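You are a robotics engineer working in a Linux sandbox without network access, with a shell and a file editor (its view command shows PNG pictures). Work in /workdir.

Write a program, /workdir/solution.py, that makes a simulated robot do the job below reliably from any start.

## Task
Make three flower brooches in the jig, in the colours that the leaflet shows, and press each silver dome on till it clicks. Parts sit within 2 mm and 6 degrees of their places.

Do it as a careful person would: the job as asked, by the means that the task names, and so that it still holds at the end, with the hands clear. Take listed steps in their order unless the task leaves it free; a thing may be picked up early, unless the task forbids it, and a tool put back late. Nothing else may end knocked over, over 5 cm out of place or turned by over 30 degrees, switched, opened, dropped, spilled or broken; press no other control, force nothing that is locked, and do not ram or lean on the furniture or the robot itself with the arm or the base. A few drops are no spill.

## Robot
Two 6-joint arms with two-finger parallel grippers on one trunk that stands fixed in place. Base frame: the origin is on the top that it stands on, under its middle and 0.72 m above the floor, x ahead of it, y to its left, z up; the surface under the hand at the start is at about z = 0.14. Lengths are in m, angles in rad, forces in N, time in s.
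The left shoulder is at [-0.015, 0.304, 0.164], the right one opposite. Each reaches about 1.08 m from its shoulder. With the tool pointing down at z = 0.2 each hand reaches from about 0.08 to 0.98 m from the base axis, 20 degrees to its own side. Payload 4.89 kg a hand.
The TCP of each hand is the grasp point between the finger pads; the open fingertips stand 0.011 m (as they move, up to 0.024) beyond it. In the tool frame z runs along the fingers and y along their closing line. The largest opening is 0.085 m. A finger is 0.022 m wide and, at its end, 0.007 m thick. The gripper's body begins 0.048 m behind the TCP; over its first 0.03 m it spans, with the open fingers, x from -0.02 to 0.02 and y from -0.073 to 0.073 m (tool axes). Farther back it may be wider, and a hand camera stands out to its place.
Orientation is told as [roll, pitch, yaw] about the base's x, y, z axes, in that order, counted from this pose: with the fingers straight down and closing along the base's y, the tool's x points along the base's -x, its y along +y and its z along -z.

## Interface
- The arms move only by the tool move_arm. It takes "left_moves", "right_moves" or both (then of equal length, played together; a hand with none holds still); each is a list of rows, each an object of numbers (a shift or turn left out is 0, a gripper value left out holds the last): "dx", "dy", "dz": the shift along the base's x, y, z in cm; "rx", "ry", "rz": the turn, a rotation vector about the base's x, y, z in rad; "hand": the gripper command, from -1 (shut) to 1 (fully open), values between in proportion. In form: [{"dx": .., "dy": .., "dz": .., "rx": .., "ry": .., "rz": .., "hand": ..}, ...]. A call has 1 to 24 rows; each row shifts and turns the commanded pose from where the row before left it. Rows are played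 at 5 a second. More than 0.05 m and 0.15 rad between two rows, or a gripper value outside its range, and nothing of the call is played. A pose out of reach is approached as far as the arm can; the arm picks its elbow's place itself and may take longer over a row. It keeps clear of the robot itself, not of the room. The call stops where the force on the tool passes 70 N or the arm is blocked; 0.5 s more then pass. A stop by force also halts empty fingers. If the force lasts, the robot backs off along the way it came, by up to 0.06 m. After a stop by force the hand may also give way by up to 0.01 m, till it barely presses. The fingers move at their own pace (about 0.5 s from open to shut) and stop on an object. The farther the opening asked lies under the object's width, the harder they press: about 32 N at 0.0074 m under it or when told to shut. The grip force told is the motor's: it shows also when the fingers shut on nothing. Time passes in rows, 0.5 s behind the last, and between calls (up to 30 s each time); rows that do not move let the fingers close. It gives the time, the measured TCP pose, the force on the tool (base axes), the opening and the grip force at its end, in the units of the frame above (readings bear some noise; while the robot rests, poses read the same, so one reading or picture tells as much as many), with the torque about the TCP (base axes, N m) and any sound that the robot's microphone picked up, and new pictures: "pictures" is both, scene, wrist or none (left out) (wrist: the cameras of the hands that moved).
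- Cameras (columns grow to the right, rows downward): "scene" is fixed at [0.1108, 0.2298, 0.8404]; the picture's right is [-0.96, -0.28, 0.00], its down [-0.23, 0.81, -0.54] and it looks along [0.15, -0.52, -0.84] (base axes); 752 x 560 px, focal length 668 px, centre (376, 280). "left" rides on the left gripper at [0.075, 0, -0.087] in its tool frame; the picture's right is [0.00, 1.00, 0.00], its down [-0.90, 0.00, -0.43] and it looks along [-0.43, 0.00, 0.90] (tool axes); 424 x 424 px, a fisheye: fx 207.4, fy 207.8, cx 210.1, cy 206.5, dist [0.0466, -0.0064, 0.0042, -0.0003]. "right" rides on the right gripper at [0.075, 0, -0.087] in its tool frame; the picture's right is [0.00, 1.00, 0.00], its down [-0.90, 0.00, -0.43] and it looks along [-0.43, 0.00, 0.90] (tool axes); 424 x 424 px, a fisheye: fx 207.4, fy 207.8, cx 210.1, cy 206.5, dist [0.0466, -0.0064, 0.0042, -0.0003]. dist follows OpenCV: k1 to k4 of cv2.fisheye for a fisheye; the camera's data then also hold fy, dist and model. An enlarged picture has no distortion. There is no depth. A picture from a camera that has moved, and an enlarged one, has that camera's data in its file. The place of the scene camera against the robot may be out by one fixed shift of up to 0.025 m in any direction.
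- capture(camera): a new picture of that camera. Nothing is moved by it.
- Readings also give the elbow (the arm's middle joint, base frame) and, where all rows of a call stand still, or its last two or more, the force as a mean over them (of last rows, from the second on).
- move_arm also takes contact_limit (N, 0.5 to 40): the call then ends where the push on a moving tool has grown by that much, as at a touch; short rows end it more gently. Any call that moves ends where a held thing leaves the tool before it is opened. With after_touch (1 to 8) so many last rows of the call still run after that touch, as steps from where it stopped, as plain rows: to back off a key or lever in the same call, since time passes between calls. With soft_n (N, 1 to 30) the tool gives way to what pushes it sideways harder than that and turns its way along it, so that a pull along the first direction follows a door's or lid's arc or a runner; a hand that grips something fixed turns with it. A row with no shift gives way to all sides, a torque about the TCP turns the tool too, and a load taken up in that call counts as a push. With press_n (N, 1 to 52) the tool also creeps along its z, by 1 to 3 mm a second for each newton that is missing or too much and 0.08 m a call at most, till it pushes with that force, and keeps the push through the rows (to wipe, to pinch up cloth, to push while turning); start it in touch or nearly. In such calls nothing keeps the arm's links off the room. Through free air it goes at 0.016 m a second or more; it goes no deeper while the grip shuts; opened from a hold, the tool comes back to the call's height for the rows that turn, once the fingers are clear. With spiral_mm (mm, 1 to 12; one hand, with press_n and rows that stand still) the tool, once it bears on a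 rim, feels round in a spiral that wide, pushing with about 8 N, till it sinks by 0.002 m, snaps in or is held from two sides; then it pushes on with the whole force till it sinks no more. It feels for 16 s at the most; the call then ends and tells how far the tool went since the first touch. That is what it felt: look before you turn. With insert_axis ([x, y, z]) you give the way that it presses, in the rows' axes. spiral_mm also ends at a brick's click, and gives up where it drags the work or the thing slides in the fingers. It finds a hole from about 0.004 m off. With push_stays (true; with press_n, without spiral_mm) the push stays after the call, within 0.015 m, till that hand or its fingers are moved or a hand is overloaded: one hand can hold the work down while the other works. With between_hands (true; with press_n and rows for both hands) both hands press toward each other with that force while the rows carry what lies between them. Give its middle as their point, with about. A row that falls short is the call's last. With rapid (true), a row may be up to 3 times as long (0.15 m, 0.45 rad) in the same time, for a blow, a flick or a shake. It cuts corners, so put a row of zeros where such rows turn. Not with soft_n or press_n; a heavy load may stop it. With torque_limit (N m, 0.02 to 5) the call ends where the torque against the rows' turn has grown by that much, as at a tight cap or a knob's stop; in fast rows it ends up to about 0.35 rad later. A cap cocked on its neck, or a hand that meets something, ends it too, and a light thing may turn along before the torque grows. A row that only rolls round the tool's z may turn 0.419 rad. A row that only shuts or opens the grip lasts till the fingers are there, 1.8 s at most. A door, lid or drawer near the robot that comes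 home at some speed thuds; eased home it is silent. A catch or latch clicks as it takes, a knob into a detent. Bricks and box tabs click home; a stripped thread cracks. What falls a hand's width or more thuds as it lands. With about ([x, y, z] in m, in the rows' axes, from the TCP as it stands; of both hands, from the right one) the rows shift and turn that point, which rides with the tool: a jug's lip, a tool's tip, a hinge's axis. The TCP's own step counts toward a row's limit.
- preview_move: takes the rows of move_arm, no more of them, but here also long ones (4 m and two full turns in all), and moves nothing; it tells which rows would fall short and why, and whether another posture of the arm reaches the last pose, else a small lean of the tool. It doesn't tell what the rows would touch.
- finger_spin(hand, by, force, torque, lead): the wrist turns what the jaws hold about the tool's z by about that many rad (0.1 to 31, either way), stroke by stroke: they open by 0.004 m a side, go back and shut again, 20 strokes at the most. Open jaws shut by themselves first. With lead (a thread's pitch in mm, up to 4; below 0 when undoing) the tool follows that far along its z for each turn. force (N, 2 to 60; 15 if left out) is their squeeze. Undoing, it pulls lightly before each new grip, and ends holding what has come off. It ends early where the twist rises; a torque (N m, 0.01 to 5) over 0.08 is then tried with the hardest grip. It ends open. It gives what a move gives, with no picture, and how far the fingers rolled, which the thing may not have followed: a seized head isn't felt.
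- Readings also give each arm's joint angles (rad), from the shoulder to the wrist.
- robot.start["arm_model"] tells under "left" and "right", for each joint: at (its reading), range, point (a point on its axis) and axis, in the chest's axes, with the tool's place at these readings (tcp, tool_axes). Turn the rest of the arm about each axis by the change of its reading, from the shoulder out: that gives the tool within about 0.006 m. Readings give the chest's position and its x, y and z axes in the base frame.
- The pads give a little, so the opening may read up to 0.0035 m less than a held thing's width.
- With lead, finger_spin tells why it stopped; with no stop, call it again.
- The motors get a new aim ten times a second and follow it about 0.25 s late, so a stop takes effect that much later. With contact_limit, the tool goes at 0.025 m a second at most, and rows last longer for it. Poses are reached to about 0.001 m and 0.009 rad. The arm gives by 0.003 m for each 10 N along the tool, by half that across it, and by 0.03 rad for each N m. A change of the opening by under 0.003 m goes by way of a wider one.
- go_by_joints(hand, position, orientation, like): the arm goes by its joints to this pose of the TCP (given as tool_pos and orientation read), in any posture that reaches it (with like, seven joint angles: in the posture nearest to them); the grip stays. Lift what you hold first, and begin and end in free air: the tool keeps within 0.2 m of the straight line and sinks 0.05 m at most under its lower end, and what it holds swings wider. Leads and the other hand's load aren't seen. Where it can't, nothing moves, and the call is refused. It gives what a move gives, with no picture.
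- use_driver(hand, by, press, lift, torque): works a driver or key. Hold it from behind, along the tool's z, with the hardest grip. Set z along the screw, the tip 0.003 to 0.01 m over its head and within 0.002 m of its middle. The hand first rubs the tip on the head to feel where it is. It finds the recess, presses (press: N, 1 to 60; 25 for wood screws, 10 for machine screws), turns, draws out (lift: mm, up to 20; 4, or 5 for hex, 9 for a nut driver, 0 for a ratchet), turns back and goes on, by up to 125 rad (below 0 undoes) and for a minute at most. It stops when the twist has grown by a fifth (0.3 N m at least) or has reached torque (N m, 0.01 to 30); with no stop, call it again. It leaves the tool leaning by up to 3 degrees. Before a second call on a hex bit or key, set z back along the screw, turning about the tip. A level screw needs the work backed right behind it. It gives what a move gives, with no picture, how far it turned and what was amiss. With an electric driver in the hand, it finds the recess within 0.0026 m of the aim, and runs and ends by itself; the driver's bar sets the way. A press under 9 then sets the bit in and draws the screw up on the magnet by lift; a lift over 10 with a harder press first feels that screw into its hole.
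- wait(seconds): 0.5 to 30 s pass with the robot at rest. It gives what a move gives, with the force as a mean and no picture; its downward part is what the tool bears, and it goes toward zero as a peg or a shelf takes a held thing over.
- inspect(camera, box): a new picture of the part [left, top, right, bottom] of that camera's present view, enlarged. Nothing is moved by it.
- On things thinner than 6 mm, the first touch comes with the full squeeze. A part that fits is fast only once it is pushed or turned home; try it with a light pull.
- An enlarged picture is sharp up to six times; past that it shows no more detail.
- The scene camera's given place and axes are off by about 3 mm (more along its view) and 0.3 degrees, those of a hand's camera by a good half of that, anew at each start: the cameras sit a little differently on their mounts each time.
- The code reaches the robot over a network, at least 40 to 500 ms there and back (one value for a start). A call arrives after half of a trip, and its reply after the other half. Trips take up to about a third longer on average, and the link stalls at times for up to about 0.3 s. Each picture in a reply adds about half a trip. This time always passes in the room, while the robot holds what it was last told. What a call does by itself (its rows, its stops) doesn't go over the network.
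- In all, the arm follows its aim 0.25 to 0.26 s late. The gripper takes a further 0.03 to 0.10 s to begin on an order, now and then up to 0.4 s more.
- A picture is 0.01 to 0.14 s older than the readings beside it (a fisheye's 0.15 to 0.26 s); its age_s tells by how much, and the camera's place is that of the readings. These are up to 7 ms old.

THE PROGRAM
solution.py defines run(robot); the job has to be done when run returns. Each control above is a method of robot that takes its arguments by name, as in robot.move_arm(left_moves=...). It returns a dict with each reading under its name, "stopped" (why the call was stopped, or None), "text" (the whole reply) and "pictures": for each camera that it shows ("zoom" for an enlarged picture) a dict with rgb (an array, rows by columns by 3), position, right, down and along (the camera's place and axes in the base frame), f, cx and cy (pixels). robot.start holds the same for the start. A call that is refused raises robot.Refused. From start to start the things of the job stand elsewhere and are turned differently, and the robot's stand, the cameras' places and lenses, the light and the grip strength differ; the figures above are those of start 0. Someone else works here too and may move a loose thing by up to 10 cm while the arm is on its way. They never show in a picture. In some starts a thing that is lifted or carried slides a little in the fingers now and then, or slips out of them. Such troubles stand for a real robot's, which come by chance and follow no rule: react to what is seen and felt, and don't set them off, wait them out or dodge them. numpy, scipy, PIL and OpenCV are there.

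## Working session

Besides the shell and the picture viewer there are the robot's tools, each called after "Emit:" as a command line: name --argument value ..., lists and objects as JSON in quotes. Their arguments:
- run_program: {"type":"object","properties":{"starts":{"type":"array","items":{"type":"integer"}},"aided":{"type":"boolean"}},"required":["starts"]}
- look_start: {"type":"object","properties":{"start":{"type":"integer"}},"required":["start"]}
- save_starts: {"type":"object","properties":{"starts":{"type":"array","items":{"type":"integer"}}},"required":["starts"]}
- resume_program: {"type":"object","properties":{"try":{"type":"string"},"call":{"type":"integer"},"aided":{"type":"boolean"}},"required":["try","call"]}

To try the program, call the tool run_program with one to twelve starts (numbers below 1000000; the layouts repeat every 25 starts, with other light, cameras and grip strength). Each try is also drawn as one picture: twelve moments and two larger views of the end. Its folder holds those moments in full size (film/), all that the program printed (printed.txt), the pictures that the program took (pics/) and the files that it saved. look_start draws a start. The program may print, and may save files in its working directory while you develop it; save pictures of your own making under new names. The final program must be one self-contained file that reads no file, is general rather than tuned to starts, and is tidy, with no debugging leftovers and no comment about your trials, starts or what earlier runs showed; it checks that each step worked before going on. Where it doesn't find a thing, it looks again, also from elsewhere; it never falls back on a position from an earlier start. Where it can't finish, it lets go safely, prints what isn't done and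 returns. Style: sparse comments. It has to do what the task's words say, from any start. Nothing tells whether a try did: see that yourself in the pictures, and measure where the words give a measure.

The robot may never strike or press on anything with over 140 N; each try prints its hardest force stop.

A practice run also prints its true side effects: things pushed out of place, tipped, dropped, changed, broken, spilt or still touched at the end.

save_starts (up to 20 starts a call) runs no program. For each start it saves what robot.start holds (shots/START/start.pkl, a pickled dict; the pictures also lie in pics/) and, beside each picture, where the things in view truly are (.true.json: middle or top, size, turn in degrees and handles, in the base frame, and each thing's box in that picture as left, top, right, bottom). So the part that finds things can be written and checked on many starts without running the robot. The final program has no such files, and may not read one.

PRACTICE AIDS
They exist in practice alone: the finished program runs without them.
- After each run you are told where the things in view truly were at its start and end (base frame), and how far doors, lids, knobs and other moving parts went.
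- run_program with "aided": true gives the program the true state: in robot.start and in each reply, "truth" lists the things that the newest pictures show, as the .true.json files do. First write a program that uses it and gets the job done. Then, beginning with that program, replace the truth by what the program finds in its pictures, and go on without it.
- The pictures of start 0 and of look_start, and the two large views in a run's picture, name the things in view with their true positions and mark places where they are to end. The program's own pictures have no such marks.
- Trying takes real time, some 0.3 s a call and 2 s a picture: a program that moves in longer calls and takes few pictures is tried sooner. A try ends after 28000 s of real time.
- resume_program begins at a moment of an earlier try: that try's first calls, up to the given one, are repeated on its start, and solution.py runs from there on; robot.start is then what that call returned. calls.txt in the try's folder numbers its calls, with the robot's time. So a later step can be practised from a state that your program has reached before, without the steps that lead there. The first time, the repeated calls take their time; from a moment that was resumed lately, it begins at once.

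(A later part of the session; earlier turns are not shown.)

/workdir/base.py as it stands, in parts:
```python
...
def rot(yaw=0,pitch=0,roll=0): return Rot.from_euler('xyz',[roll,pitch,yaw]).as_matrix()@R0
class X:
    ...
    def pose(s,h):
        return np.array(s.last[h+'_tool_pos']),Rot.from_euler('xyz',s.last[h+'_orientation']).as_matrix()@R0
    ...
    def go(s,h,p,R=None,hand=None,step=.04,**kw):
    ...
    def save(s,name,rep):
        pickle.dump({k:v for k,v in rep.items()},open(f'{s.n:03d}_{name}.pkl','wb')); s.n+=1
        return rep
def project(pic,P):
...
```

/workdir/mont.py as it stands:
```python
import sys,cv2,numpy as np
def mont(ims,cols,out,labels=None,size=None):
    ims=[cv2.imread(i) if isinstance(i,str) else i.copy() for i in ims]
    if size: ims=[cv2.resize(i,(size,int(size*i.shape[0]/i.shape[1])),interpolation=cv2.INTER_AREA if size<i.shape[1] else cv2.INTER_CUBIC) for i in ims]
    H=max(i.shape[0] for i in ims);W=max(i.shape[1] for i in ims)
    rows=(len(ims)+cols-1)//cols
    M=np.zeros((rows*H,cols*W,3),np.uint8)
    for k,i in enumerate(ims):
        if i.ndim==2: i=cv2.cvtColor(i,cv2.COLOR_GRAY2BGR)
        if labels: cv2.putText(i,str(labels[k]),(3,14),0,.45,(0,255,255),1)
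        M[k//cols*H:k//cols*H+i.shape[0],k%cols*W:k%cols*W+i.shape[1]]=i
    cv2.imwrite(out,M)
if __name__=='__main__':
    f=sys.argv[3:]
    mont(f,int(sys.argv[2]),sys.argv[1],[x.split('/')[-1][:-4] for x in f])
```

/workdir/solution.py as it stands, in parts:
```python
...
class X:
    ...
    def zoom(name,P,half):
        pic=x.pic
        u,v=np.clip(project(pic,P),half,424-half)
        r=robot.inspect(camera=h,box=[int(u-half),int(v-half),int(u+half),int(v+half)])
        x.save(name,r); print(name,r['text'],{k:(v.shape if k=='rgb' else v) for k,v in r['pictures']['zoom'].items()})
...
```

View /workdir/v/a.png

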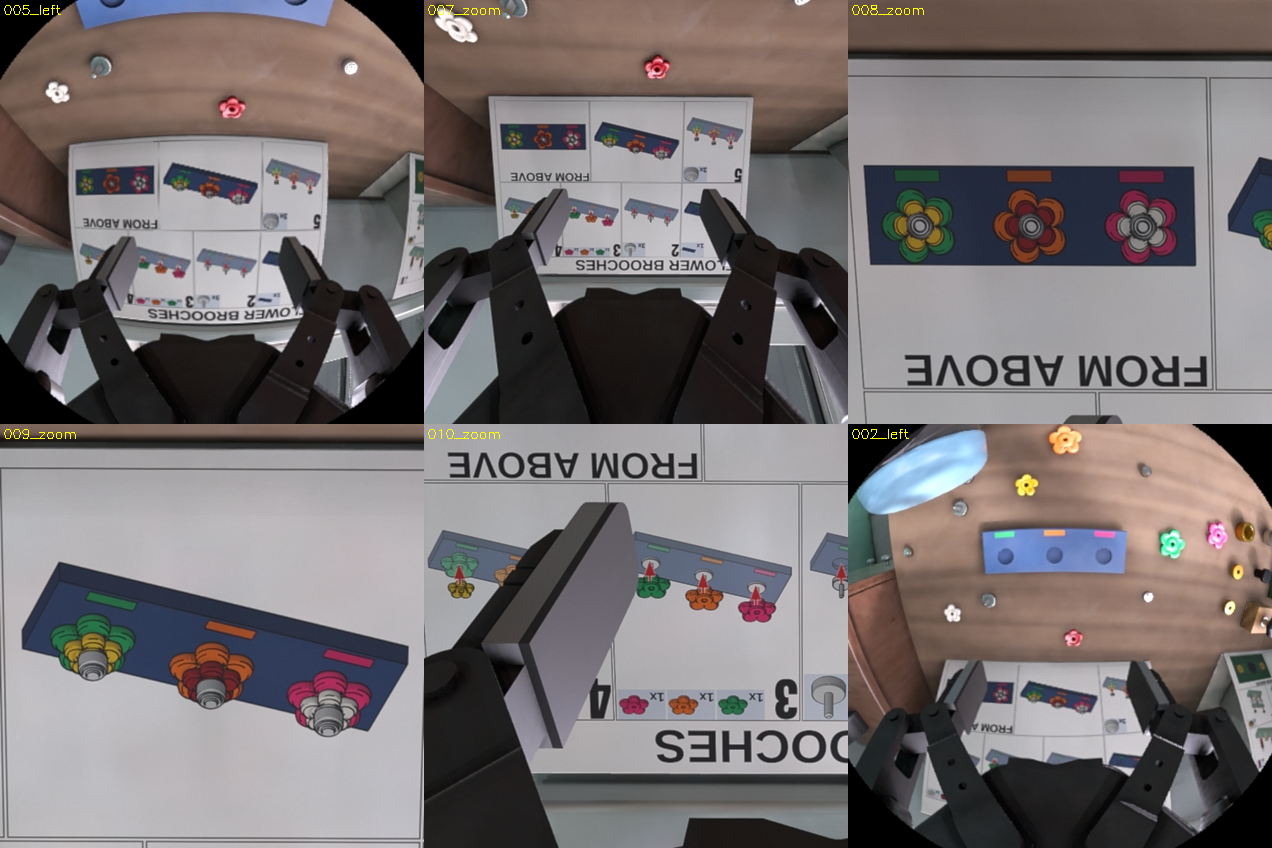

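View /workdir/v/b.png

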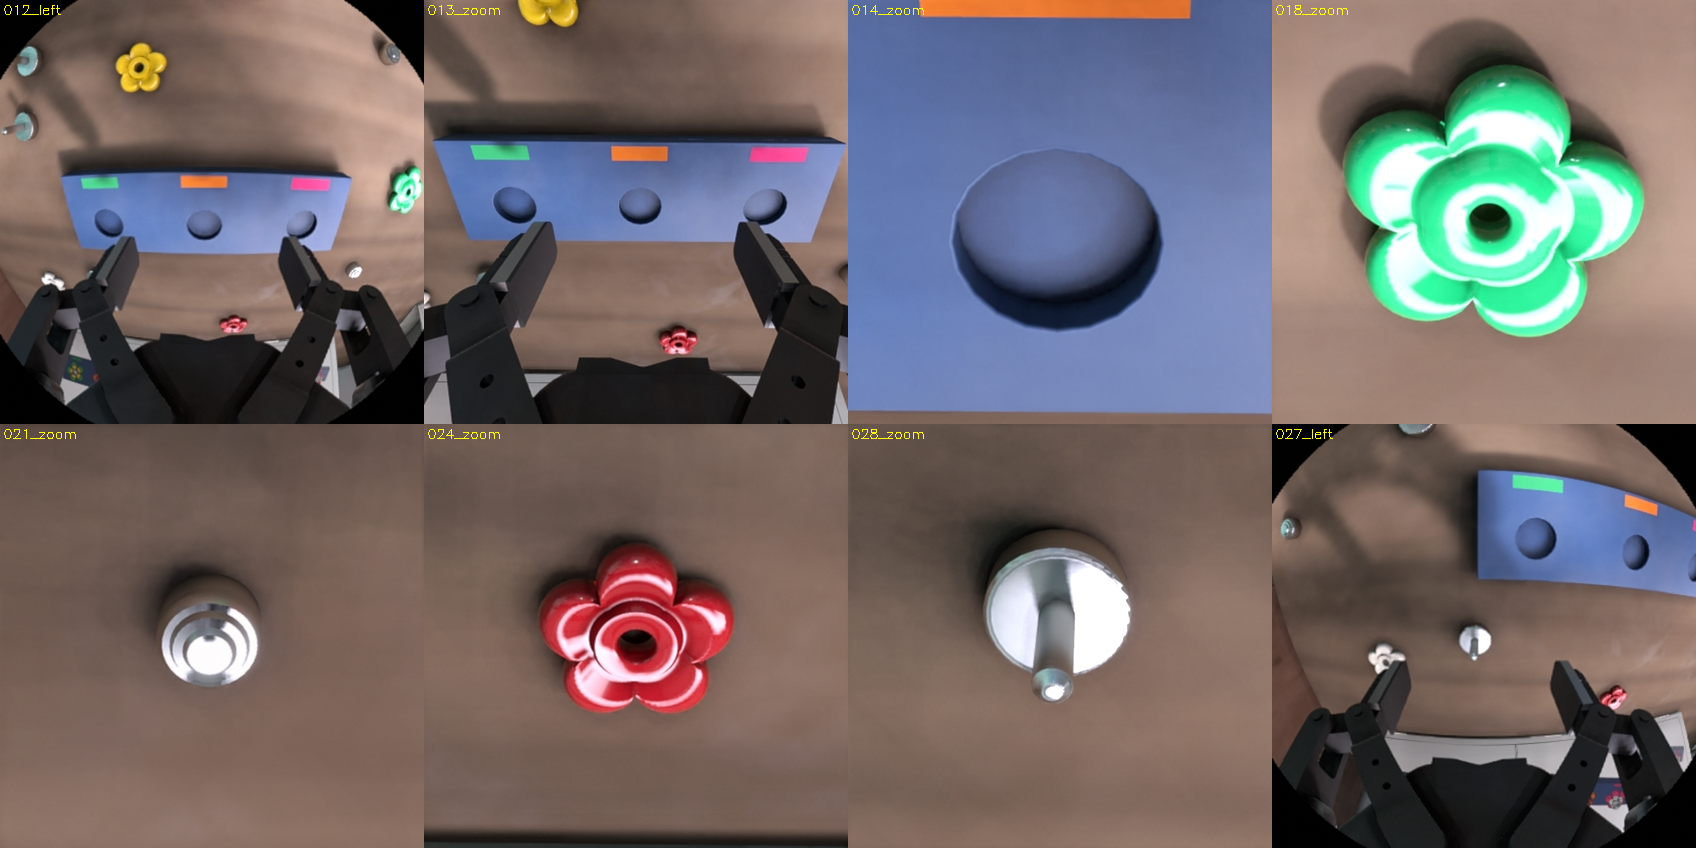

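```bash
cd /workdir; cat > truth.py <<'E'
import json
def things(s):
    th={}
    for c in ['scene','left','right']:
        for t in json.load(open(f'/workdir/shots/{s%25}/pics/000_{c}.true.json'))['things']:
            th[(t['name'],tuple(t['centre']))]=t
    return list(th.values())
KIND={'brooch back':'back','large flower button':'large','small flower button':'small','centre dome':'dome'}
def parts(s): return [(KIND[t['name']],t['centre'],t['yaw']) for t in things(s) if t['name'] in KIND]
E
python3 - <<'E'
from truth import *
import numpy as np
L=[];mind=[]
for s in range(25):
    P=parts(s)
    for k,c,y in P:
        dr=np.hypot(c[0]-.06,c[1]+.42);dl=np.hypot(c[0]-.06,c[1]-.42)
        if dr<.25 and (dl>.8 or dr<.15): L.append((round(dr,3),round(dl,3),s,k,c[:2]))
    R={'back':.012,'large':.0255,'small':.018,'dome':.009}
    mind.append(round(min(np.hypot(a[1][0]-b[1][0],a[1][1]-b[1][1])-R[a[0]]-R[b[0]] for i,a in enumerate(P) for b in P[:i]),3))
for l in sorted(L): print(*l,end=' | ')
print(len(L),mind)
E
```

```text
0.108 0.734 13 back [0.082, -0.314] | 0.111 0.881 18 dome [0.165, -0.455] | 0.112 0.735 21 dome [0.097, -0.314] | 0.113 0.93 17 small [0.132, -0.507] | 0.114 0.732 24 large [0.094, -0.311] | 0.115 0.814 2 small [0.17, -0.387] | 0.117 0.727 12 back [0.088, -0.306] | 0.117 0.905 16 small [0.161, -0.479] | 0.12 0.883 19 small [0.174, -0.456] | 0.121 0.729 8 back [0.106, -0.308] | 0.123 0.738 18 small [0.125, -0.315] | 0.126 0.862 12 small [0.185, -0.433] | 0.13 0.842 22 dome [0.19, -0.412] | 0.135 0.735 2 large [0.139, -0.311] | 0.138 0.78 16 dome [0.18, -0.351] | 0.139 0.738 1 large [0.148, -0.313] | 0.142 0.824 0 back [0.199, -0.392] | 0.143 0.859 3 small [0.203, -0.427] | 0.143 0.93 4 large [0.176, -0.503] | 0.146 0.721 22 large [0.138, -0.297] | 0.147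 0.766 14 small [0.181, -0.336] | 0.147 0.776 18 small [0.187, -0.346] | 0.149 0.725 23 back [0.148, -0.3] | 0.149 0.938 13 small [0.179, -0.51] | 0.15 0.698 17 back [0.105, -0.277] | 0.153 0.936 11 dome [0.185, -0.508] | 0.158 0.887 6 back [0.215, -0.453] | 0.159 0.871 11 back [0.218, -0.437] | 0.161 0.866 17 back [0.221, -0.431] | 0.166 0.907 23 small [0.217, -0.473] | 0.169 0.867 4 back [0.229, -0.43] | 0.171 0.959 14 dome [0.191, -0.53] | 0.171 0.989 24 small [0.15, -0.565] | 0.172 0.923 2 dome [0.217, -0.49] | 0.174 1.003 4 small [0.125, -0.581] | 0.176 0.876 20 back [0.235, -0.438] | 0.177 0.836 7 small [0.235, -0.397] | 0.179 0.828 21 small [0.236, -0.389] | 0.183 0.978 17 dome [0.19, -0.549] | 0.189 0.906 18 small [0.243, -0.467] | 0.19 0.85 19 back [0.25, -0.409] | 0.192 0.846 0 back [0.251, -0.404] | 0.195 0.803 8 back [0.246, -0.361] | 0.2 0.932 16 small [0.246, -0.493] | 0.2 1.006 22 small [0.182, -0.579] | 0.207 0.864 3 dome [0.267, -0.419] | 0.208 0.936 20 small [0.254, -0.496] | 0.215 0.931 24 dome [0.264, -0.488] | 0.216 1.008 2 small [0.209, -0.577] | 0.217 0.848 10 back [0.276, -0.4] | 0.218 0.876 5 small [0.278, -0.428] | 0.218 0.944 17 dome [0.262, -0.502] | 0.223 0.939 1 dome [0.27, -0.495] | 0.228 0.985 11 small [0.25, -0.546] | 0.23 0.948 3 small [0.274, -0.504] | 0.231 0.964 12 dome [0.268, -0.521] | 0.233 0.893 15 small [0.292, -0.442] | 0.234 0.967 22 back [0.27, -0.524] | 0.241 0.855 8 small [0.3, -0.401] | 0.249 0.872 6 small [0.309, -0.416] | 60 [np.float64(0.029), np.float64(0.028), np.float64(0.03), np.float64(0.037), np.float64(0.029), np.float64(0.036), np.float64(0.026), np.float64(0.032), np.float64(0.036), np.float64(0.029), np.float64(0.038), np.float64(0.031), np.float64(0.028), np.float64(0.028), np.float64(0.035), np.float64(0.034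), np.float64(0.026), np.float64(0.041), np.float64(0.033), np.float64(0.026), np.float64(0.026), np.float64(0.032), np.float64(0.036), np.float64(0.034), np.float64(0.053)]
```

```bash
cd /workdir; cat > geo.py <<'E'
import numpy as np, cv2, json, pickle
from base import project
def load(p):
    d=json.load(open(p+'.json')); d={k:(np.array(v) if isinstance(v,list) else v) for k,v in d.items()}
    d['rgb']=cv2.imread(p+'.png')[...,::-1].copy(); return d
def ortho(pic,c,z,half,res):
    n=int(2*half/res); g=(np.arange(n)-(n-1)/2)*res
    X,Y=np.meshgrid(c[0]+g,c[1]+g,indexing='ij')
    uv=project(pic,np.stack([X,Y,np.full_like(X,z)],-1)).astype(np.float32)
    return cv2.remap(pic['rgb'],uv[...,0],uv[...,1],cv2.INTER_CUBIC)
def grid(im,res,step=.005):
    im=im.copy();n=im.shape[0];c=(n-1)/2
    for k in range(-30,31):
        p=int(round(c+k*step/res))
        if 0<=p<n:
            o=im.copy();cv2.line(o,(p,0),(p,n),(255,255,0),1);cv2.line(o,(0,p),(n,p),(255,255,0),1);im=cv2.addWeighted(im,.3 if k==0 else .75,o,.7 if k==0 else .25,0)
    return im
E
python3 - <<'E'
from geo import *; from mont import mont
p='runs/004_start0/pics/'
L=[grid(ortho(load(p+'013_zoom'),[.327,-.255],.016,.125,.0005),.0005,.01),
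grid(ortho(load(p+'014_zoom'),[.327,-.255],.016,.025,.0001),.0001),
grid(ortho(load(p+'018_zoom'),[.305,-.061],.004,.03,.00012),.00012),
grid(ortho(load(p+'024_zoom'),[.48,-.223],.004,.025,.0001),.0001),
grid(ortho(load(p+'021_zoom'),[.4,-.094],.009,.025,.0001),.0001),
grid(ortho(load(p+'028_zoom'),[.407,-.367],.008,.025,.0001),.0001)]
mont([l[...,::-1] for l in L],3,'v/a.png')
E
```

```text
(no output)
```

View /workdir/v/a.png

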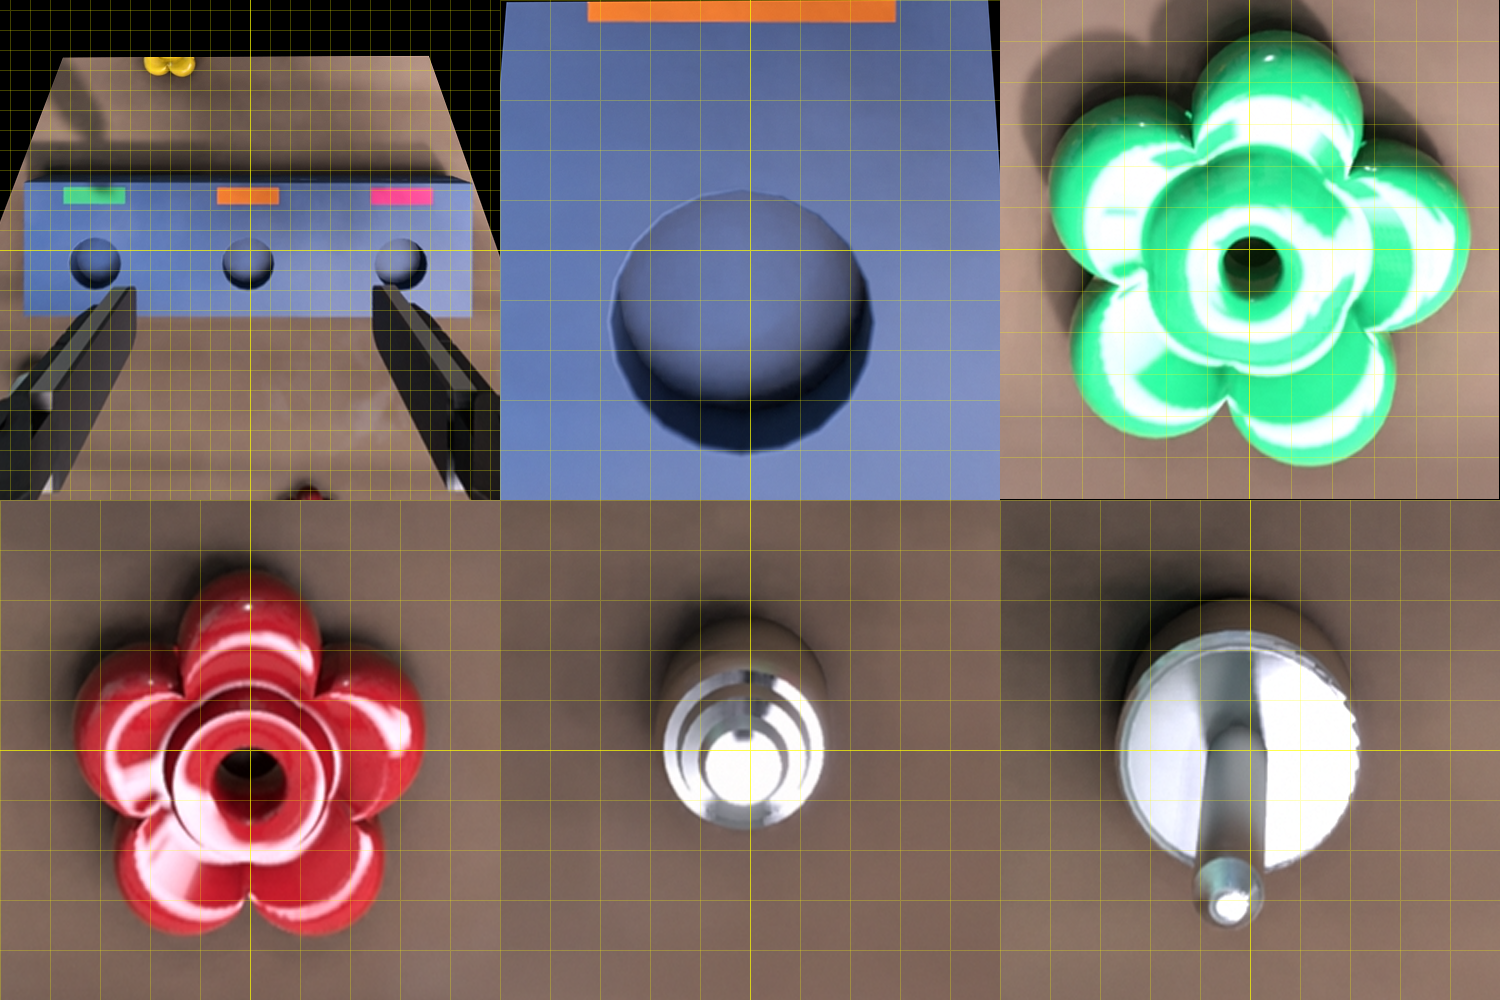

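```bash
cd /workdir; cat base.py > solution.py; cat >> solution.py <<'E'
def run(robot):
    x=X(robot)
    h='left'
    def rep(tag,r=None):
        if r is not None: x.last=r
        r=x.last; p,R=x.pose(h)
        print(tag,'t',r['t'],'p',p,'err',np.round((p-x.cmd[h][0])*1000,1),r[h+'_orientation'],'F',r[h+'_ft_force'],'w',r[h+'_grip_width'],r[h+'_finger_force'],r['stopped'],[l for l in r['text'].split('\n') if not l.startswith(('left','right','chest','t:'))])
    def mv(rows,**k): x.last=robot.move_arm(**{h+'_moves':rows},**k); return x.last
    x.go('right',[-.2,-.75,.3],rot(-1.2))
    print(x.last['right_joint angles'])
    x.go(h,[.3,-.14,.06],rot())
    for i in range(3): rep('wait',robot.wait(seconds=.5))
    for d in [(.1,0,0),(.05,0,0),(-.05,0,0),(-.05,0,0),(0,.05,0),(0,.05,0),(0,-.05,0),(0,-.05,0),(0,0,.05),(0,0,-.05)]:
        mv([dict(dx=d[0],dy=d[1],dz=d[2])]); x.cmd[h]=(x.cmd[h][0]+np.array(d)/100,x.cmd[h][1]); rep(str(d))
    x.go(h,[.25,-.16,.04],rot())
    for g in [1,.5,.2,0,-.2,-.4,-.6,-.8,-1]:
        mv([dict(hand=g)]); rep('hand %.1f'%g)
        x.save('hand',robot.inspect(camera=h,box=[110,190,310,390]))
        if g in(1,.2,-.4,-1):
            x.go(h,[.25,-.16,.03])
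            mv([dict(dz=-.2)]*12,contact_limit=3); rep('touch')
            rep('wait',robot.wait(seconds=.5))
            mv([dict(dz=1)]); rep('up')
            x.cmd[h]=x.pose(h)
            x.go(h,[.25,-.16,.04],rot())
E
```

```text
(no output)
```

Emit:
run_program --starts '[0]'

```text
start 0: the program ran to its end; ended at 60 s after 54 calls; force stops 0; side effects: none; picture: runs/005_start0/film.png
truly, at the start (base frame, m): brooch back middle [0.251, -0.404, 0.016], turned -13.0 degrees; large flower button middle [0.275, 0.038, 0.004], turned 17.0 degrees; small flower button middle [0.429, -0.444, 0.004], turned 180.0 degrees; brooch back middle [0.199, -0.392, 0.016], turned -103.0 degrees; large flower button middle [0.152, -0.24, 0.004], turned -30.0 degrees; small flower button middle [0.48, -0.223, 0.004], turned -108.0 degrees; brooch back middle [0.407, -0.367, 0.016], turned 84.0 degrees; large flower button middle [0.305, -0.061, 0.004], turned -118.0 degrees; small flower button middle [0.225, -0.297, 0.004], turned 33.0 degrees; centre dome middle [0.192, -0.113, 0.006], turned 20.0 degrees; centre dome middle [0.4, -0.094, 0.006], turned -44.0 degrees; centre dome middle [0.309, -0.519, 0.006], turned -148.0 degrees; thumb nut middle [0.41, 0.1, 0.008], turned 180.0 degrees; press spindle middle [0.425, 0.195, 0.044], turned 180.0 degrees; thumb nut middle [0.335, 0.1, 0.008], turned 180.0 degrees; spindle block middle [0.425, 0.195, 0.02], turned -90.0 degrees
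truly, at the end (base frame, m): brooch back middle [0.251, -0.404, 0.016], turned -13.0 degrees; large flower button middle [0.275, 0.038, 0.004], turned 17.0 degrees; small flower button middle [0.429, -0.444, 0.004], turned 180.0 degrees; brooch back middle [0.199, -0.392, 0.016], turned -103.0 degrees; large flower button middle [0.152, -0.24, 0.004], turned -30.0 degrees; small flower button middle [0.48, -0.223, 0.004], turned -108.0 degrees; brooch back middle [0.407, -0.367, 0.016], turned 84.0 degrees; large flower button middle [0.305, -0.061, 0.004], turned -118.0 degrees; small flower button middle [0.225, -0.297, 0.004], turned 33.0 degrees; centre dome middle [0.192, -0.113, 0.006], turned 20.0 degrees; centre dome middle [0.4, -0.094, 0.006], turned -44.0 degrees; centre dome middle [0.309, -0.519, 0.006], turned -148.0 degrees; brooch jig middle [0.327, -0.255, 0.008], turned -90.0 degrees; die ring middle [0.255, 0.105, 0.011], turned -90.0 degrees; thumb nut middle [0.335, 0.1, 0.008], turned 180.0 degrees; thumb nut middle [0.41, 0.1, 0.008], turned 180.0 degrees
.2, -0.1, -0.1] 0.0515 38.6
hand 0.0 t 39.7 p [ 0.2503 -0.1604  0.0405] err [ 0.3 -0.4  0.5] [0.0, 0.0, 0.009] F [0.0, 0.2, -0.2] w 0.0423 0.2 None []
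hand -0.2 t 41.3 p [ 0.2503 -0.1604  0.0406] err [ 0.3 -0.4  0.6] [0.0, 0.0, 0.009] F [0.1, 0.1, 0.8] w 0.0342 0.0 None []
hand -0.4 t 42.9 p [ 0.2503 -0.1604  0.0406] err [ 0.3 -0.4  0.6] [0.0, 0.0, 0.009] F [-0.1, 0.2, -0.1] w 0.0254 0.1 None []
left [ 0.25 -0.16  0.03] err mm [-0.9 -1.1  1.2] [0.0, 0.0, 0.009] [-0.6, -0.2, -0.2] 0.0254 44.2
touch t 46.0 p [ 0.2494 -0.1611  0.0239] err [-0.6 -1.1 -6.1] [0.0, 0.0, 0.009] F [0.4, 0.0, 0.2] w 0.0254 0.1 stopped in row 5 (left hand): the force on the tool changed by as much as was asked; the commanded pose now lies on the row's line, as far along as the tool got ["stopped in row 5 (left hand): the force on the tool changed by as much as was asked; the commanded pose now lies on the row's line, as far along as the tool got"]
wait t 47.3 p [ 0.2494 -0.1611  0.0239] err [-0.6 -1.1 -6.1] [0.0, 0.0, 0.009] F [-0.4, -0.6, -0.6] w 0.0254 0.0 None []
up t 48.3 p [ 0.2495 -0.1611  0.034 ] err [-0.5 -1.1  4. ] [0.0, 0.0, 0.009] F [-0.4, 0.7, 0.4] w 0.0254 0.0 None []
left [ 0.25 -0.16  0.04] err mm [0.3 0.  0.1] [-0.002, 0.0, -0.002] [-0.2, 0.1, -0.2] 0.0254 49.3
hand -0.6 t 50.5 p [ 0.2502 -0.1601  0.04  ] err [ 0.2 -0.1  0. ] [0.0, 0.0, -0.002] F [0.2, 0.7, 0.4] w 0.0173 0.0 None []
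hand -0.8 t 52.1 p [ 0.2502 -0.1601  0.04  ] err [ 0.2 -0.1  0. ] [0.0, 0.0, -0.002] F [-0.3, 0.8, -0.1] w 0.009 0.0 None []
hand -1.0 t 53.7 p [ 0.2502 -0.1601  0.04  ] err [ 0.2 -0.1  0. ] [0.0, 0.0, -0.002] F [-0.7, 0.4, 0.7] w 0.0 25.9 None []
left [ 0.25 -0.16  0.03] err mm [ 0.4  0.1 -1.2] [0.0, 0.0, -0.002] [-0.3, -0.9, 0.2] 0.0 55.0
touch t 56.8 p [ 0.2497 -0.159   0.0238] err [-0.3  1.  -6.2] [0.0, 0.0, -0.002] F [0.1, 0.4, 0.9] w 0.0 25.7 stopped in row 5 (left hand): the force on the tool changed by as much as was asked; the commanded pose now lies on the row's line, as far along as the tool got ["stopped in row 5 (left hand): the force on the tool changed by as much as was asked; the commanded pose now lies on the row's line, as far along as the tool got"]
wait t 58.0 p [ 0.2502 -0.1596  0.024 ] err [ 0.2  0.4 -6. ] [0.0, 0.0, -0.002] F [0.2, 0.1, -0.1] w 0.0 25.9 None []
up t 59.0 p [ 0.2507 -0.1582  0.0341] err [0.7 1.8 4.1] [-0.002, 0.0, 0.0] F [0.4, -0.1, 0.0] w 0.0 25.8 None []
left [ 0.25 -0.16  0.04] err mm [-0.5 -0.4  0.2] [-0.002, 0.0, -0.002] [0.0, 0.0, 1.3] 0.0 60.0
```

```bash
cd /workdir; sed 's/; the commanded pose.*//' runs/005_start0/printed.txt | head -34 | cut -c1-220; python3 mont.py v/a.png 5 runs/005_start0/pics/*zoom.png runs/005_start0/film/11*.png;  python3 -c "
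from mont import mont;import glob
mont(sorted(glob.glob('runs/005_start0/pics/*zoom.png'))[::2]+glob.glob('runs/005_start0/film/11*.png'),3,'v/a.png',size=424)"
```

```text
right [-0.2  -0.75  0.3 ] err mm [2.2 2.2 2.5] [0.002, -0.003, -1.201] [0.1, 0.2, 0.0] 0.0851 3.4
[-2.566, -0.229, 0.0, 1.885, 1.656, 1.567, -1.365]
left [ 0.3  -0.14  0.06] err mm [-1.3 -0.1  2.7] [0.002, 0.0, -0.002] [-1.1, 0.4, -0.1] 0.0852 5.9
wait t 7.2 p [ 0.2991 -0.14    0.063 ] err [-0.9  0.   3. ] [0.0, 0.0, -0.002] F [0.4, 0.1, -0.3] w 0.0852 0.0 None []
wait t 8.5 p [ 0.2991 -0.14    0.063 ] err [-0.9  0.   3. ] [0.0, 0.0, -0.002] F [0.0, 0.3, 0.4] w 0.0852 0.1 None []
wait t 9.7 p [ 0.2991 -0.14    0.063 ] err [-0.9  0.   3. ] [0.0, 0.0, -0.002] F [0.3, 0.5, 0.3] w 0.0852 0.0 None []
(0.1, 0, 0) t 10.7 p [ 0.3002 -0.1398  0.0629] err [-0.8  0.2  2.9] [0.0, 0.0, -0.002] F [-0.3, -0.2, -0.5] w 0.0852 0.0 None []
(0.05, 0, 0) t 11.7 p [ 0.3012 -0.1395  0.0619] err [-0.3  0.5  1.9] [0.0, 0.0, -0.002] F [0.4, 1.0, 0.3] w 0.0852 0.2 None []
(-0.05, 0, 0) t 12.7 p [ 0.3015 -0.1403  0.0617] err [ 0.5 -0.3  1.7] [0.0, 0.0, -0.002] F [0.4, -0.3, -0.7] w 0.0852 0.1 None []
(-0.05, 0, 0) t 13.6 p [ 0.3002 -0.1408  0.0618] err [-0.3 -0.8  1.8] [0.0, 0.0, -0.002] F [-0.2, -0.7, 0.1] w 0.0852 0.1 None []
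(0, 0.05, 0) t 14.6 p [ 0.301  -0.1396  0.0602] err [ 0.5 -0.1  0.2] [0.0, 0.0, 0.0] F [-0.1, 0.5, -0.2] w 0.0852 0.0 None []
(0, 0.05, 0) t 15.6 p [ 0.3004 -0.1389  0.0603] err [-0.1  0.1  0.3] [0.0, 0.0, -0.002] F [0.2, -0.4, -0.1] w 0.0852 0.0 None []
(0, -0.05, 0) t 16.5 p [ 0.3007 -0.1399  0.0603] err [ 0.2 -0.4  0.3] [0.0, 0.0, -0.002] F [0.1, -0.6, -0.6] w 0.0852 0.0 None []
(0, -0.05, 0) t 17.5 p [ 0.3007 -0.1399  0.0603] err [0.2 0.1 0.3] [0.0, 0.0, -0.002] F [0.1, -0.5, -0.6] w 0.0852 0.2 None []
(0, 0, 0.05) t 18.5 p [ 0.3007 -0.1399  0.0603] err [ 0.2  0.1 -0.2] [0.0, 0.0, -0.002] F [0.0, 0.1, -0.6] w 0.0852 0.0 None []
(0, 0, -0.05) t 19.4 p [ 0.2997 -0.1402  0.0606] err [-0.8 -0.2  0.6] [0.0, 0.0, -0.002] F [-0.1, 0.5, -1.0] w 0.0852 0.1 None []
left [ 0.25 -0.16  0.04] err mm [0.  2.  1.5] [0.002, -0.002, -0.002] [0.2, 0.0, -0.9] 0.0852 20.6
hand 1.0 t 21.6 p [ 0.2503 -0.1577  0.0417] err [0.3 2.3 1.7] [0.0, 0.0, -0.002] F [0.0, 0.0, -0.2] w 0.0852 0.1 None []
left [ 0.25 -0.16  0.03] err mm [-0.4  1.   1.2] [0.0, 0.0, -0.002] [0.1, 0.6, 0.2] 0.0852 23.0
touch t 26.1 p [ 0.25   -0.1594  0.0109] err [  0.    0.6 -19.1] [0.0, 0.0, -0.002] F [-0.6, 0.5, 0.1] w 0.0852 0.5 stopped in row 12 (left hand): the force on the tool changed by as much as was asked
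wait t 27.4 p [ 0.2501 -0.1594  0.0109] err [  0.1   0.6 -19.1] [0.0, 0.0, -0.002] F [-0.9, 0.3, 1.2] w 0.0852 0.2 None []
up t 28.3 p [ 0.2491 -0.1597  0.0221] err [-0.9  0.3 -7.9] [0.0, 0.0, -0.002] F [-0.5, -0.6, 0.6] w 0.0852 0.1 None []
left [ 0.25 -0.16  0.04] err mm [-0.7 -0.6 -1.3] [0.0, 0.0, -0.002] [-0.2, -0.1, 0.6] 0.0852 29.3
hand 0.5 t 30.5 p [ 0.2493 -0.1606  0.0385] err [-0.7 -0.6 -1.5] [0.0, 0.0, -0.002] F [-0.4, -0.6, 0.1] w 0.0645 0.1 None []
hand 0.2 t 32.0 p [ 0.2493 -0.1606  0.0385] err [-0.7 -0.6 -1.5] [0.0, 0.0, -0.002] F [-0.5, -0.1, 1.3] w 0.0515 0.1 None []
left [ 0.25 -0.16  0.03] err mm [-0.4 -0.8 -0.4] [0.0, 0.0, -0.002] [-0.1, 0.1, -0.7] 0.0515 33.4
touch t 35.3 p [ 0.2511 -0.1605  0.0207] err [ 1.1 -0.5 -9.3] [0.0, 0.0, -0.002] F [-0.2, -0.6, 0.4] w 0.0515 0.0 stopped in row 6 (left hand): the force on the tool changed by as much as was asked
wait t 36.6 p [ 0.2511 -0.1606  0.0207] err [ 1.1 -0.6 -9.3] [0.0, 0.0, -0.002] F [-0.8, -0.1, -0.5] w 0.0515 0.4 None []
up t 37.6 p [ 0.2505 -0.1597  0.0308] err [0.5 0.3 0.8] [-0.002, 0.0, -0.002] F [-0.1, 0.3, 0.3] w 0.0515 0.0 None []
left [ 0.25 -0.16  0.04] err mm [ 0.3 -0.5  0.7] [-0.002, 0.0, 0.009] [0.2, -0.1, -0.1] 0.0515 38.6
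hand 0.0 t 39.7 p [ 0.2503 -0.1604  0.0405] err [ 0.3 -0.4  0.5] [0.0, 0.0, 0.009] F [0.0, 0.2, -0.2] w 0.0423 0.2 None []
hand -0.2 t 41.3 p [ 0.2503 -0.1604  0.0406] err [ 0.3 -0.4  0.6] [0.0, 0.0, 0.009] F [0.1, 0.1, 0.8] w 0.0342 0.0 None []
hand -0.4 t 42.9 p [ 0.2503 -0.1604  0.0406] err [ 0.3 -0.4  0.6] [0.0, 0.0, 0.009] F [-0.1, 0.2, -0.1] w 0.0254 0.1 None []
left [ 0.25 -0.16  0.03] err mm [-0.9 -1.1  1.2] [0.0, 0.0, 0.009] [-0.6, -0.2, -0.2] 0.0254 44.2
```

View /workdir/v/a.png

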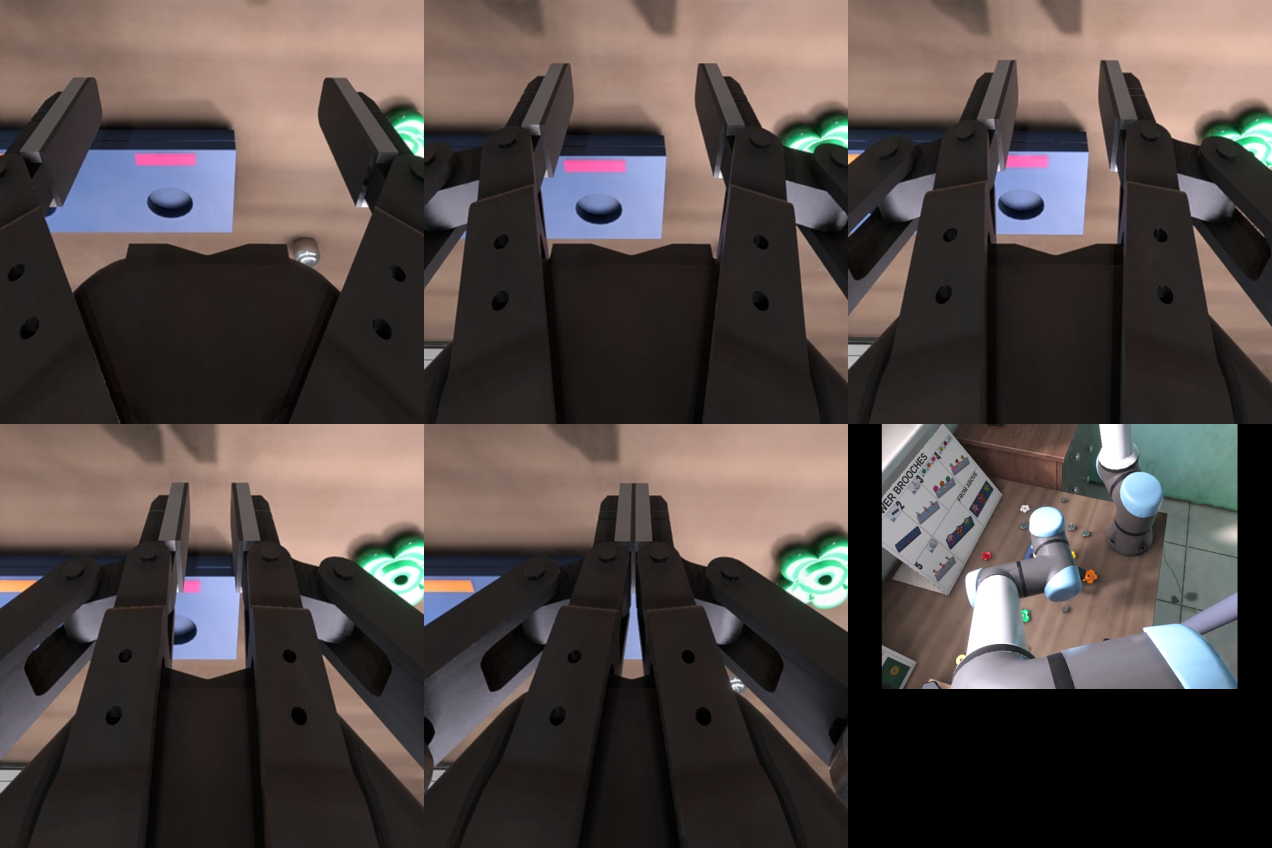

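```bash
cd /workdir; cat >> base.py <<'E'
def ext(w): return math.sqrt(.05715**2-(w/2-.006)**2)-.033
def gcmd(w): return float(np.clip(w/.0425-1,-1,1))
class Y(X):
    def rep(x,tag,r=None):
        h=x.h
        if r is not None: x.last=r
        r=x.last; p,R=x.pose(h)
        print(tag,'t',r['t'],'p',p,r[h+'_orientation'],'F',r[h+'_ft_force'],'w',r[h+'_grip_width'],r[h+'_finger_force'],[l[:230] for l in r['text'].split('\n') if not l.startswith(('left_','right_','chest','t:'))])
    def mv(x,rows,**k):
        x.last=x.r.move_arm(**{x.h+'_moves':rows},**k); return x.last
    def to(x,p,R=None,tol=.0005,n=4,**k):
        h=x.h; R=x.cmd[h][1] if R is None else R; p=np.array(p,float)
        rows=x.rows(h,p,R)
        for i in range(0,len(rows),24): x.mv(rows[i:i+24],**k)
        if x.last['stopped']: x.rep('STOP'); x.cmd[h]=x.pose(h); return
        x.cmd[h]=(p,R); es=[]
        for i in range(n):
            e=p-x.pose(h)[0]; es.append(np.round(e*1000,1).tolist())
            if np.abs(e).max()<tol: break
            d=e*.5
            x.mv([dict(dx=d[0]*100,dy=d[1]*100,dz=d[2]*100),dict(dx=-d[0]*100,dy=-d[1]*100,dz=-d[2]*100)])
        if n: print('  to',p,es)
    def zoom(x,name,P,half):
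        h=x.h; p,R=x.pose(h)
        pic=dict(x.r.start['pictures'][h]); c,s=.9022,.4313
        pic.update(position=p+R@[.075,0,-.087],right=R@[0,1,0],down=R@[-c,0,-s],along=R@[-s,0,c])
        u,v=np.clip(project(pic,P),half,424-half)
        r=x.r.inspect(camera=h,box=[int(u-half),int(v-half),int(u+half),int(v+half)])
        r['tool']=(p,R); r['w']=x.last[h+'_grip_width']
        return x.save(name,r)
E
cat base.py > solution.py; cat >> solution.py <<'E'
def run(robot):
    x=Y(robot); x.h='left'
    x.to([.35,.3,.3],rot(),n=0)
    x.h=h='right'
    x.to([.35,-.5,.28],rot(),n=0)
    x.to([.35,-.25,.15],rot(),n=0)
    T=np.array([.3335,-.255])
    for name,P,yaw,w,tipz,seat,hz in [('back',[.407,-.367],0,.006,.011,.010,.004),('large',[.305,-.061],-118+90+36,.048,.001,.018,.004),('small',[.48,-.223],-108+90,.033,.001,.026,.004),('dome',[.4,-.094],0,.016,.002,.034,.008)]:
        R=rot(np.radians(yaw)); zg=tipz+ext(w)
        x.to([*P,.1],R,n=0); x.mv([dict(hand=gcmd(w+.016))])
        x.to([*P,zg+.01],R); x.to([*P,zg],R)
        x.zoom(name+'_pre',[*P,hz],45)
        x.mv([dict(hand=gcmd(w-.008))]); x.rep('grip')
        x.zoom(name+'_grip',[*P,hz],45)
        x.to([*P,zg+.055],R,n=0); x.rep('lift')
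        x.zoom(name+'_lift',[*P,hz+.055],45)
        x.to([*T,zg+.055],rot(),n=0)
        top={'back':.02}.get(name,.044)
        x.to([*T,zg+top],rot()); x.rep('over')
        x.zoom(name+'_over',[*T,hz+top],45)
        n=int((top-seat)/.002)+2
        for i in range(n):
            x.mv([dict(dz=-.2)]); x.rep('down %.1f'%((x.pose(h)[0][2]-zg)*1000))
            if x.last[h+'_ft_force'][2]>8 and name!='dome': break
        if name=='dome':
            x.mv([dict(dz=0)]*8,press_n=25); x.rep('press %.1f'%((x.pose(h)[0][2]-zg)*1000))
        x.zoom(name+'_down',[*T,hz+seat],45)
        x.mv([dict(hand=gcmd(w+.008))]); x.rep('open')
        x.mv([dict(dz=2)]*2); x.cmd[h]=x.pose(h)
        x.to([*T,.09],rot(),n=0)
        x.zoom(name+'_done',[*T,.03],45)
    x.mv([dict(hand=-1)]); x.to([*T,.05+ext(0)],rot())
    x.mv([dict(dz=-.1)]*10,contact_limit=4); x.rep('touch top')
    for f in (15,30,45):
        x.mv([dict(dz=0)]*8,press_n=f); x.rep('press')
    x.mv([dict(dz=2)]*2); x.mv([dict(hand=1)]); x.cmd[h]=x.pose(h)
    x.to([T[0]+.02,T[1],.06],rot(0,-.6))
    x.zoom('side',[*T,.03],45)
    x.to([.45,-.1,.15],rot(),n=0)
E
```

```text
(no output)
```

Emit:
run_program --starts '[0]' --aided true

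```text
start 0: the program ran to its end; ended at 198 s after 175 calls; force stops 0; side effects: none; picture: runs/006_start0/film.png
truly, at the start (base frame, m): brooch back middle [0.251, -0.404, 0.016], turned -13.0 degrees; large flower button middle [0.275, 0.038, 0.004], turned 17.0 degrees; small flower button middle [0.429, -0.444, 0.004], turned 180.0 degrees; brooch back middle [0.199, -0.392, 0.016], turned -103.0 degrees; large flower button middle [0.152, -0.24, 0.004], turned -30.0 degrees; small flower button middle [0.48, -0.223, 0.004], turned -108.0 degrees; brooch back middle [0.407, -0.367, 0.016], turned 84.0 degrees; large flower button middle [0.305, -0.061, 0.004], turned -118.0 degrees; small flower button middle [0.225, -0.297, 0.004], turned 33.0 degrees; centre dome middle [0.192, -0.113, 0.006], turned 20.0 degrees; centre dome middle [0.4, -0.094, 0.006], turned -44.0 degrees; centre dome middle [0.309, -0.519, 0.006], turned -148.0 degrees; thumb nut middle [0.41, 0.1, 0.008], turned 180.0 degrees; press spindle middle [0.425, 0.195, 0.044], turned 180.0 degrees; thumb nut middle [0.335, 0.1, 0.008], turned 180.0 degrees; spindle block middle [0.425, 0.195, 0.02], turned -90.0 degrees
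truly, at the end (base frame, m): brooch back middle [0.251, -0.404, 0.016], turned -13.0 degrees; large flower button middle [0.275, 0.038, 0.004], turned 17.0 degrees; small flower button middle [0.429, -0.444, 0.004], turned 180.0 degrees; brooch back middle [0.199, -0.392, 0.016], turned -103.0 degrees; large flower button middle [0.152, -0.24, 0.004], turned -30.0 degrees; small flower button middle [0.335, -0.256, 0.031], turned -90.0 degrees; brooch back middle [0.335, -0.256, 0.026], turned 79.0 degrees; large flower button middle [0.334, -0.257, 0.023], turned -126.0 degrees; small flower button middle [0.225, -0.297, 0.004], turned 33.0 degrees; centre dome middle [0.192, -0.113, 0.006], turned 20.0 degrees; centre dome middle [0.335, -0.256, 0.041], turned -42.0 degrees; centre dome middle [0.309, -0.519, 0.006], turned -148.0 degrees; brooch jig middle [0.327, -0.255, 0.008], turned -90.0 degrees; thumb nut middle [0.41, 0.1, 0.008], turned 180.0 degrees; brooch leaflet middle [0.628, -0.274, 0.133], turned -90.0 degrees; press spindle middle [0.425, 0.195, 0.044], turned 180.0 degrees
 w 0.0173 26.2 ["right joints allow a turn about the tool's z of: [2.967, -3.142]"]
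down 40.9 t 158.6 p [ 0.3341 -0.2549  0.067 ] [0.0, 0.004, 0.004] F [0.2, -0.3, -0.3] w 0.0173 25.5 ["right joints allow a turn about the tool's z of: [2.793, -3.142]"]
down 38.9 t 159.6 p [ 0.3345 -0.255   0.065 ] [0.0, 0.002, 0.004] F [0.6, -0.2, -1.1] w 0.0173 25.9 ["right joints allow a turn about the tool's z of: [2.793, -3.142]"]
down 37.4 t 160.6 p [ 0.333  -0.2563  0.0635] [0.002, 0.002, 0.004] F [0.3, -0.7, 0.5] w 0.0173 26.0 ["right joints allow a turn about the tool's z of: [2.967, -3.142]"]
down 34.2 t 161.6 p [ 0.3326 -0.2564  0.0603] [0.0, 0.004, 0.004] F [-0.4, 0.1, -0.1] w 0.0173 25.7 ["right joints allow a turn about the tool's z of: [2.967, -3.142]"]
down 33.1 t 162.6 p [ 0.3335 -0.2563  0.0592] [0.0, 0.002, 0.004] F [0.4, -0.3, 2.6] w 0.0173 25.6 ["right joints allow a turn about the tool's z of: [2.967, -3.142]", 'heard: snap']
down 32.8 t 163.5 p [ 0.3335 -0.2559  0.0589] [0.0, 0.004, 0.004] F [1.1, 0.0, 7.6] w 0.0173 25.5 ["right joints allow a turn about the tool's z of: [2.793, -3.142]"]
press 32.1 t 165.9 p [ 0.3351 -0.2555  0.0582] [0.002, -0.002, 0.003] F [-2.9, 0.0, 23.9] w 0.0173 25.8 ["right joints allow a turn about the tool's z of: [2.793, -3.142]"]
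open t 168.4 p [ 0.335  -0.2554  0.0585] [0.002, -0.002, 0.003] F [0.8, 0.5, -0.2] w 0.0245 0.2 ["right joints allow a turn about the tool's z of: [2.793, -3.142]"]
  to [ 0.3335     -0.255       0.07383417] [[-0.4, -0.4, -1.5], [-1.3, -0.7, -1.3], [-0.6, 0.5, -0.2], [-0.7, 0.6, -1.4]]
touch top t 179.7 p [ 0.3352 -0.2557  0.0714] [0.0, 0.003, -0.002] F [-0.1, -0.3, 1.6] w 0.0 22.0 ["right joints allow a turn about the tool's z of: [2.793, -3.142]", "stopped in row 5 (right hand): the force on the tool changed by as much as was asked; the commanded pose now lies on the row's line, as far along as the tool got"]
press t 182.1 p [ 0.3357 -0.2558  0.0709] [0.0, 0.002, -0.002] F [-1.5, 0.3, 14.3] w 0.0 21.8 ["right joints allow a turn about the tool's z of: [2.793, -3.142]"]
press t 184.4 p [ 0.3363 -0.2556  0.0706] [0.0, 0.0, -0.002] F [-4.8, -0.4, 31.8] w 0.0 22.1 ["right joints allow a turn about the tool's z of: [2.793, -3.142]"]
press t 186.8 p [ 0.3363 -0.2556  0.0704] [0.0, -0.002, -0.002] F [-6.7, 0.0, 44.6] w 0.0 22.7 ["right joints allow a turn about the tool's z of: [2.793, -3.142]"]
  to [ 0.3535 -0.255   0.06  ] [[5.2, 0.1, -11.7], [4.4, -0.2, -11.4], [6.2, 0.5, -12.7], [4.8, 0.6, -9.2]]
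```

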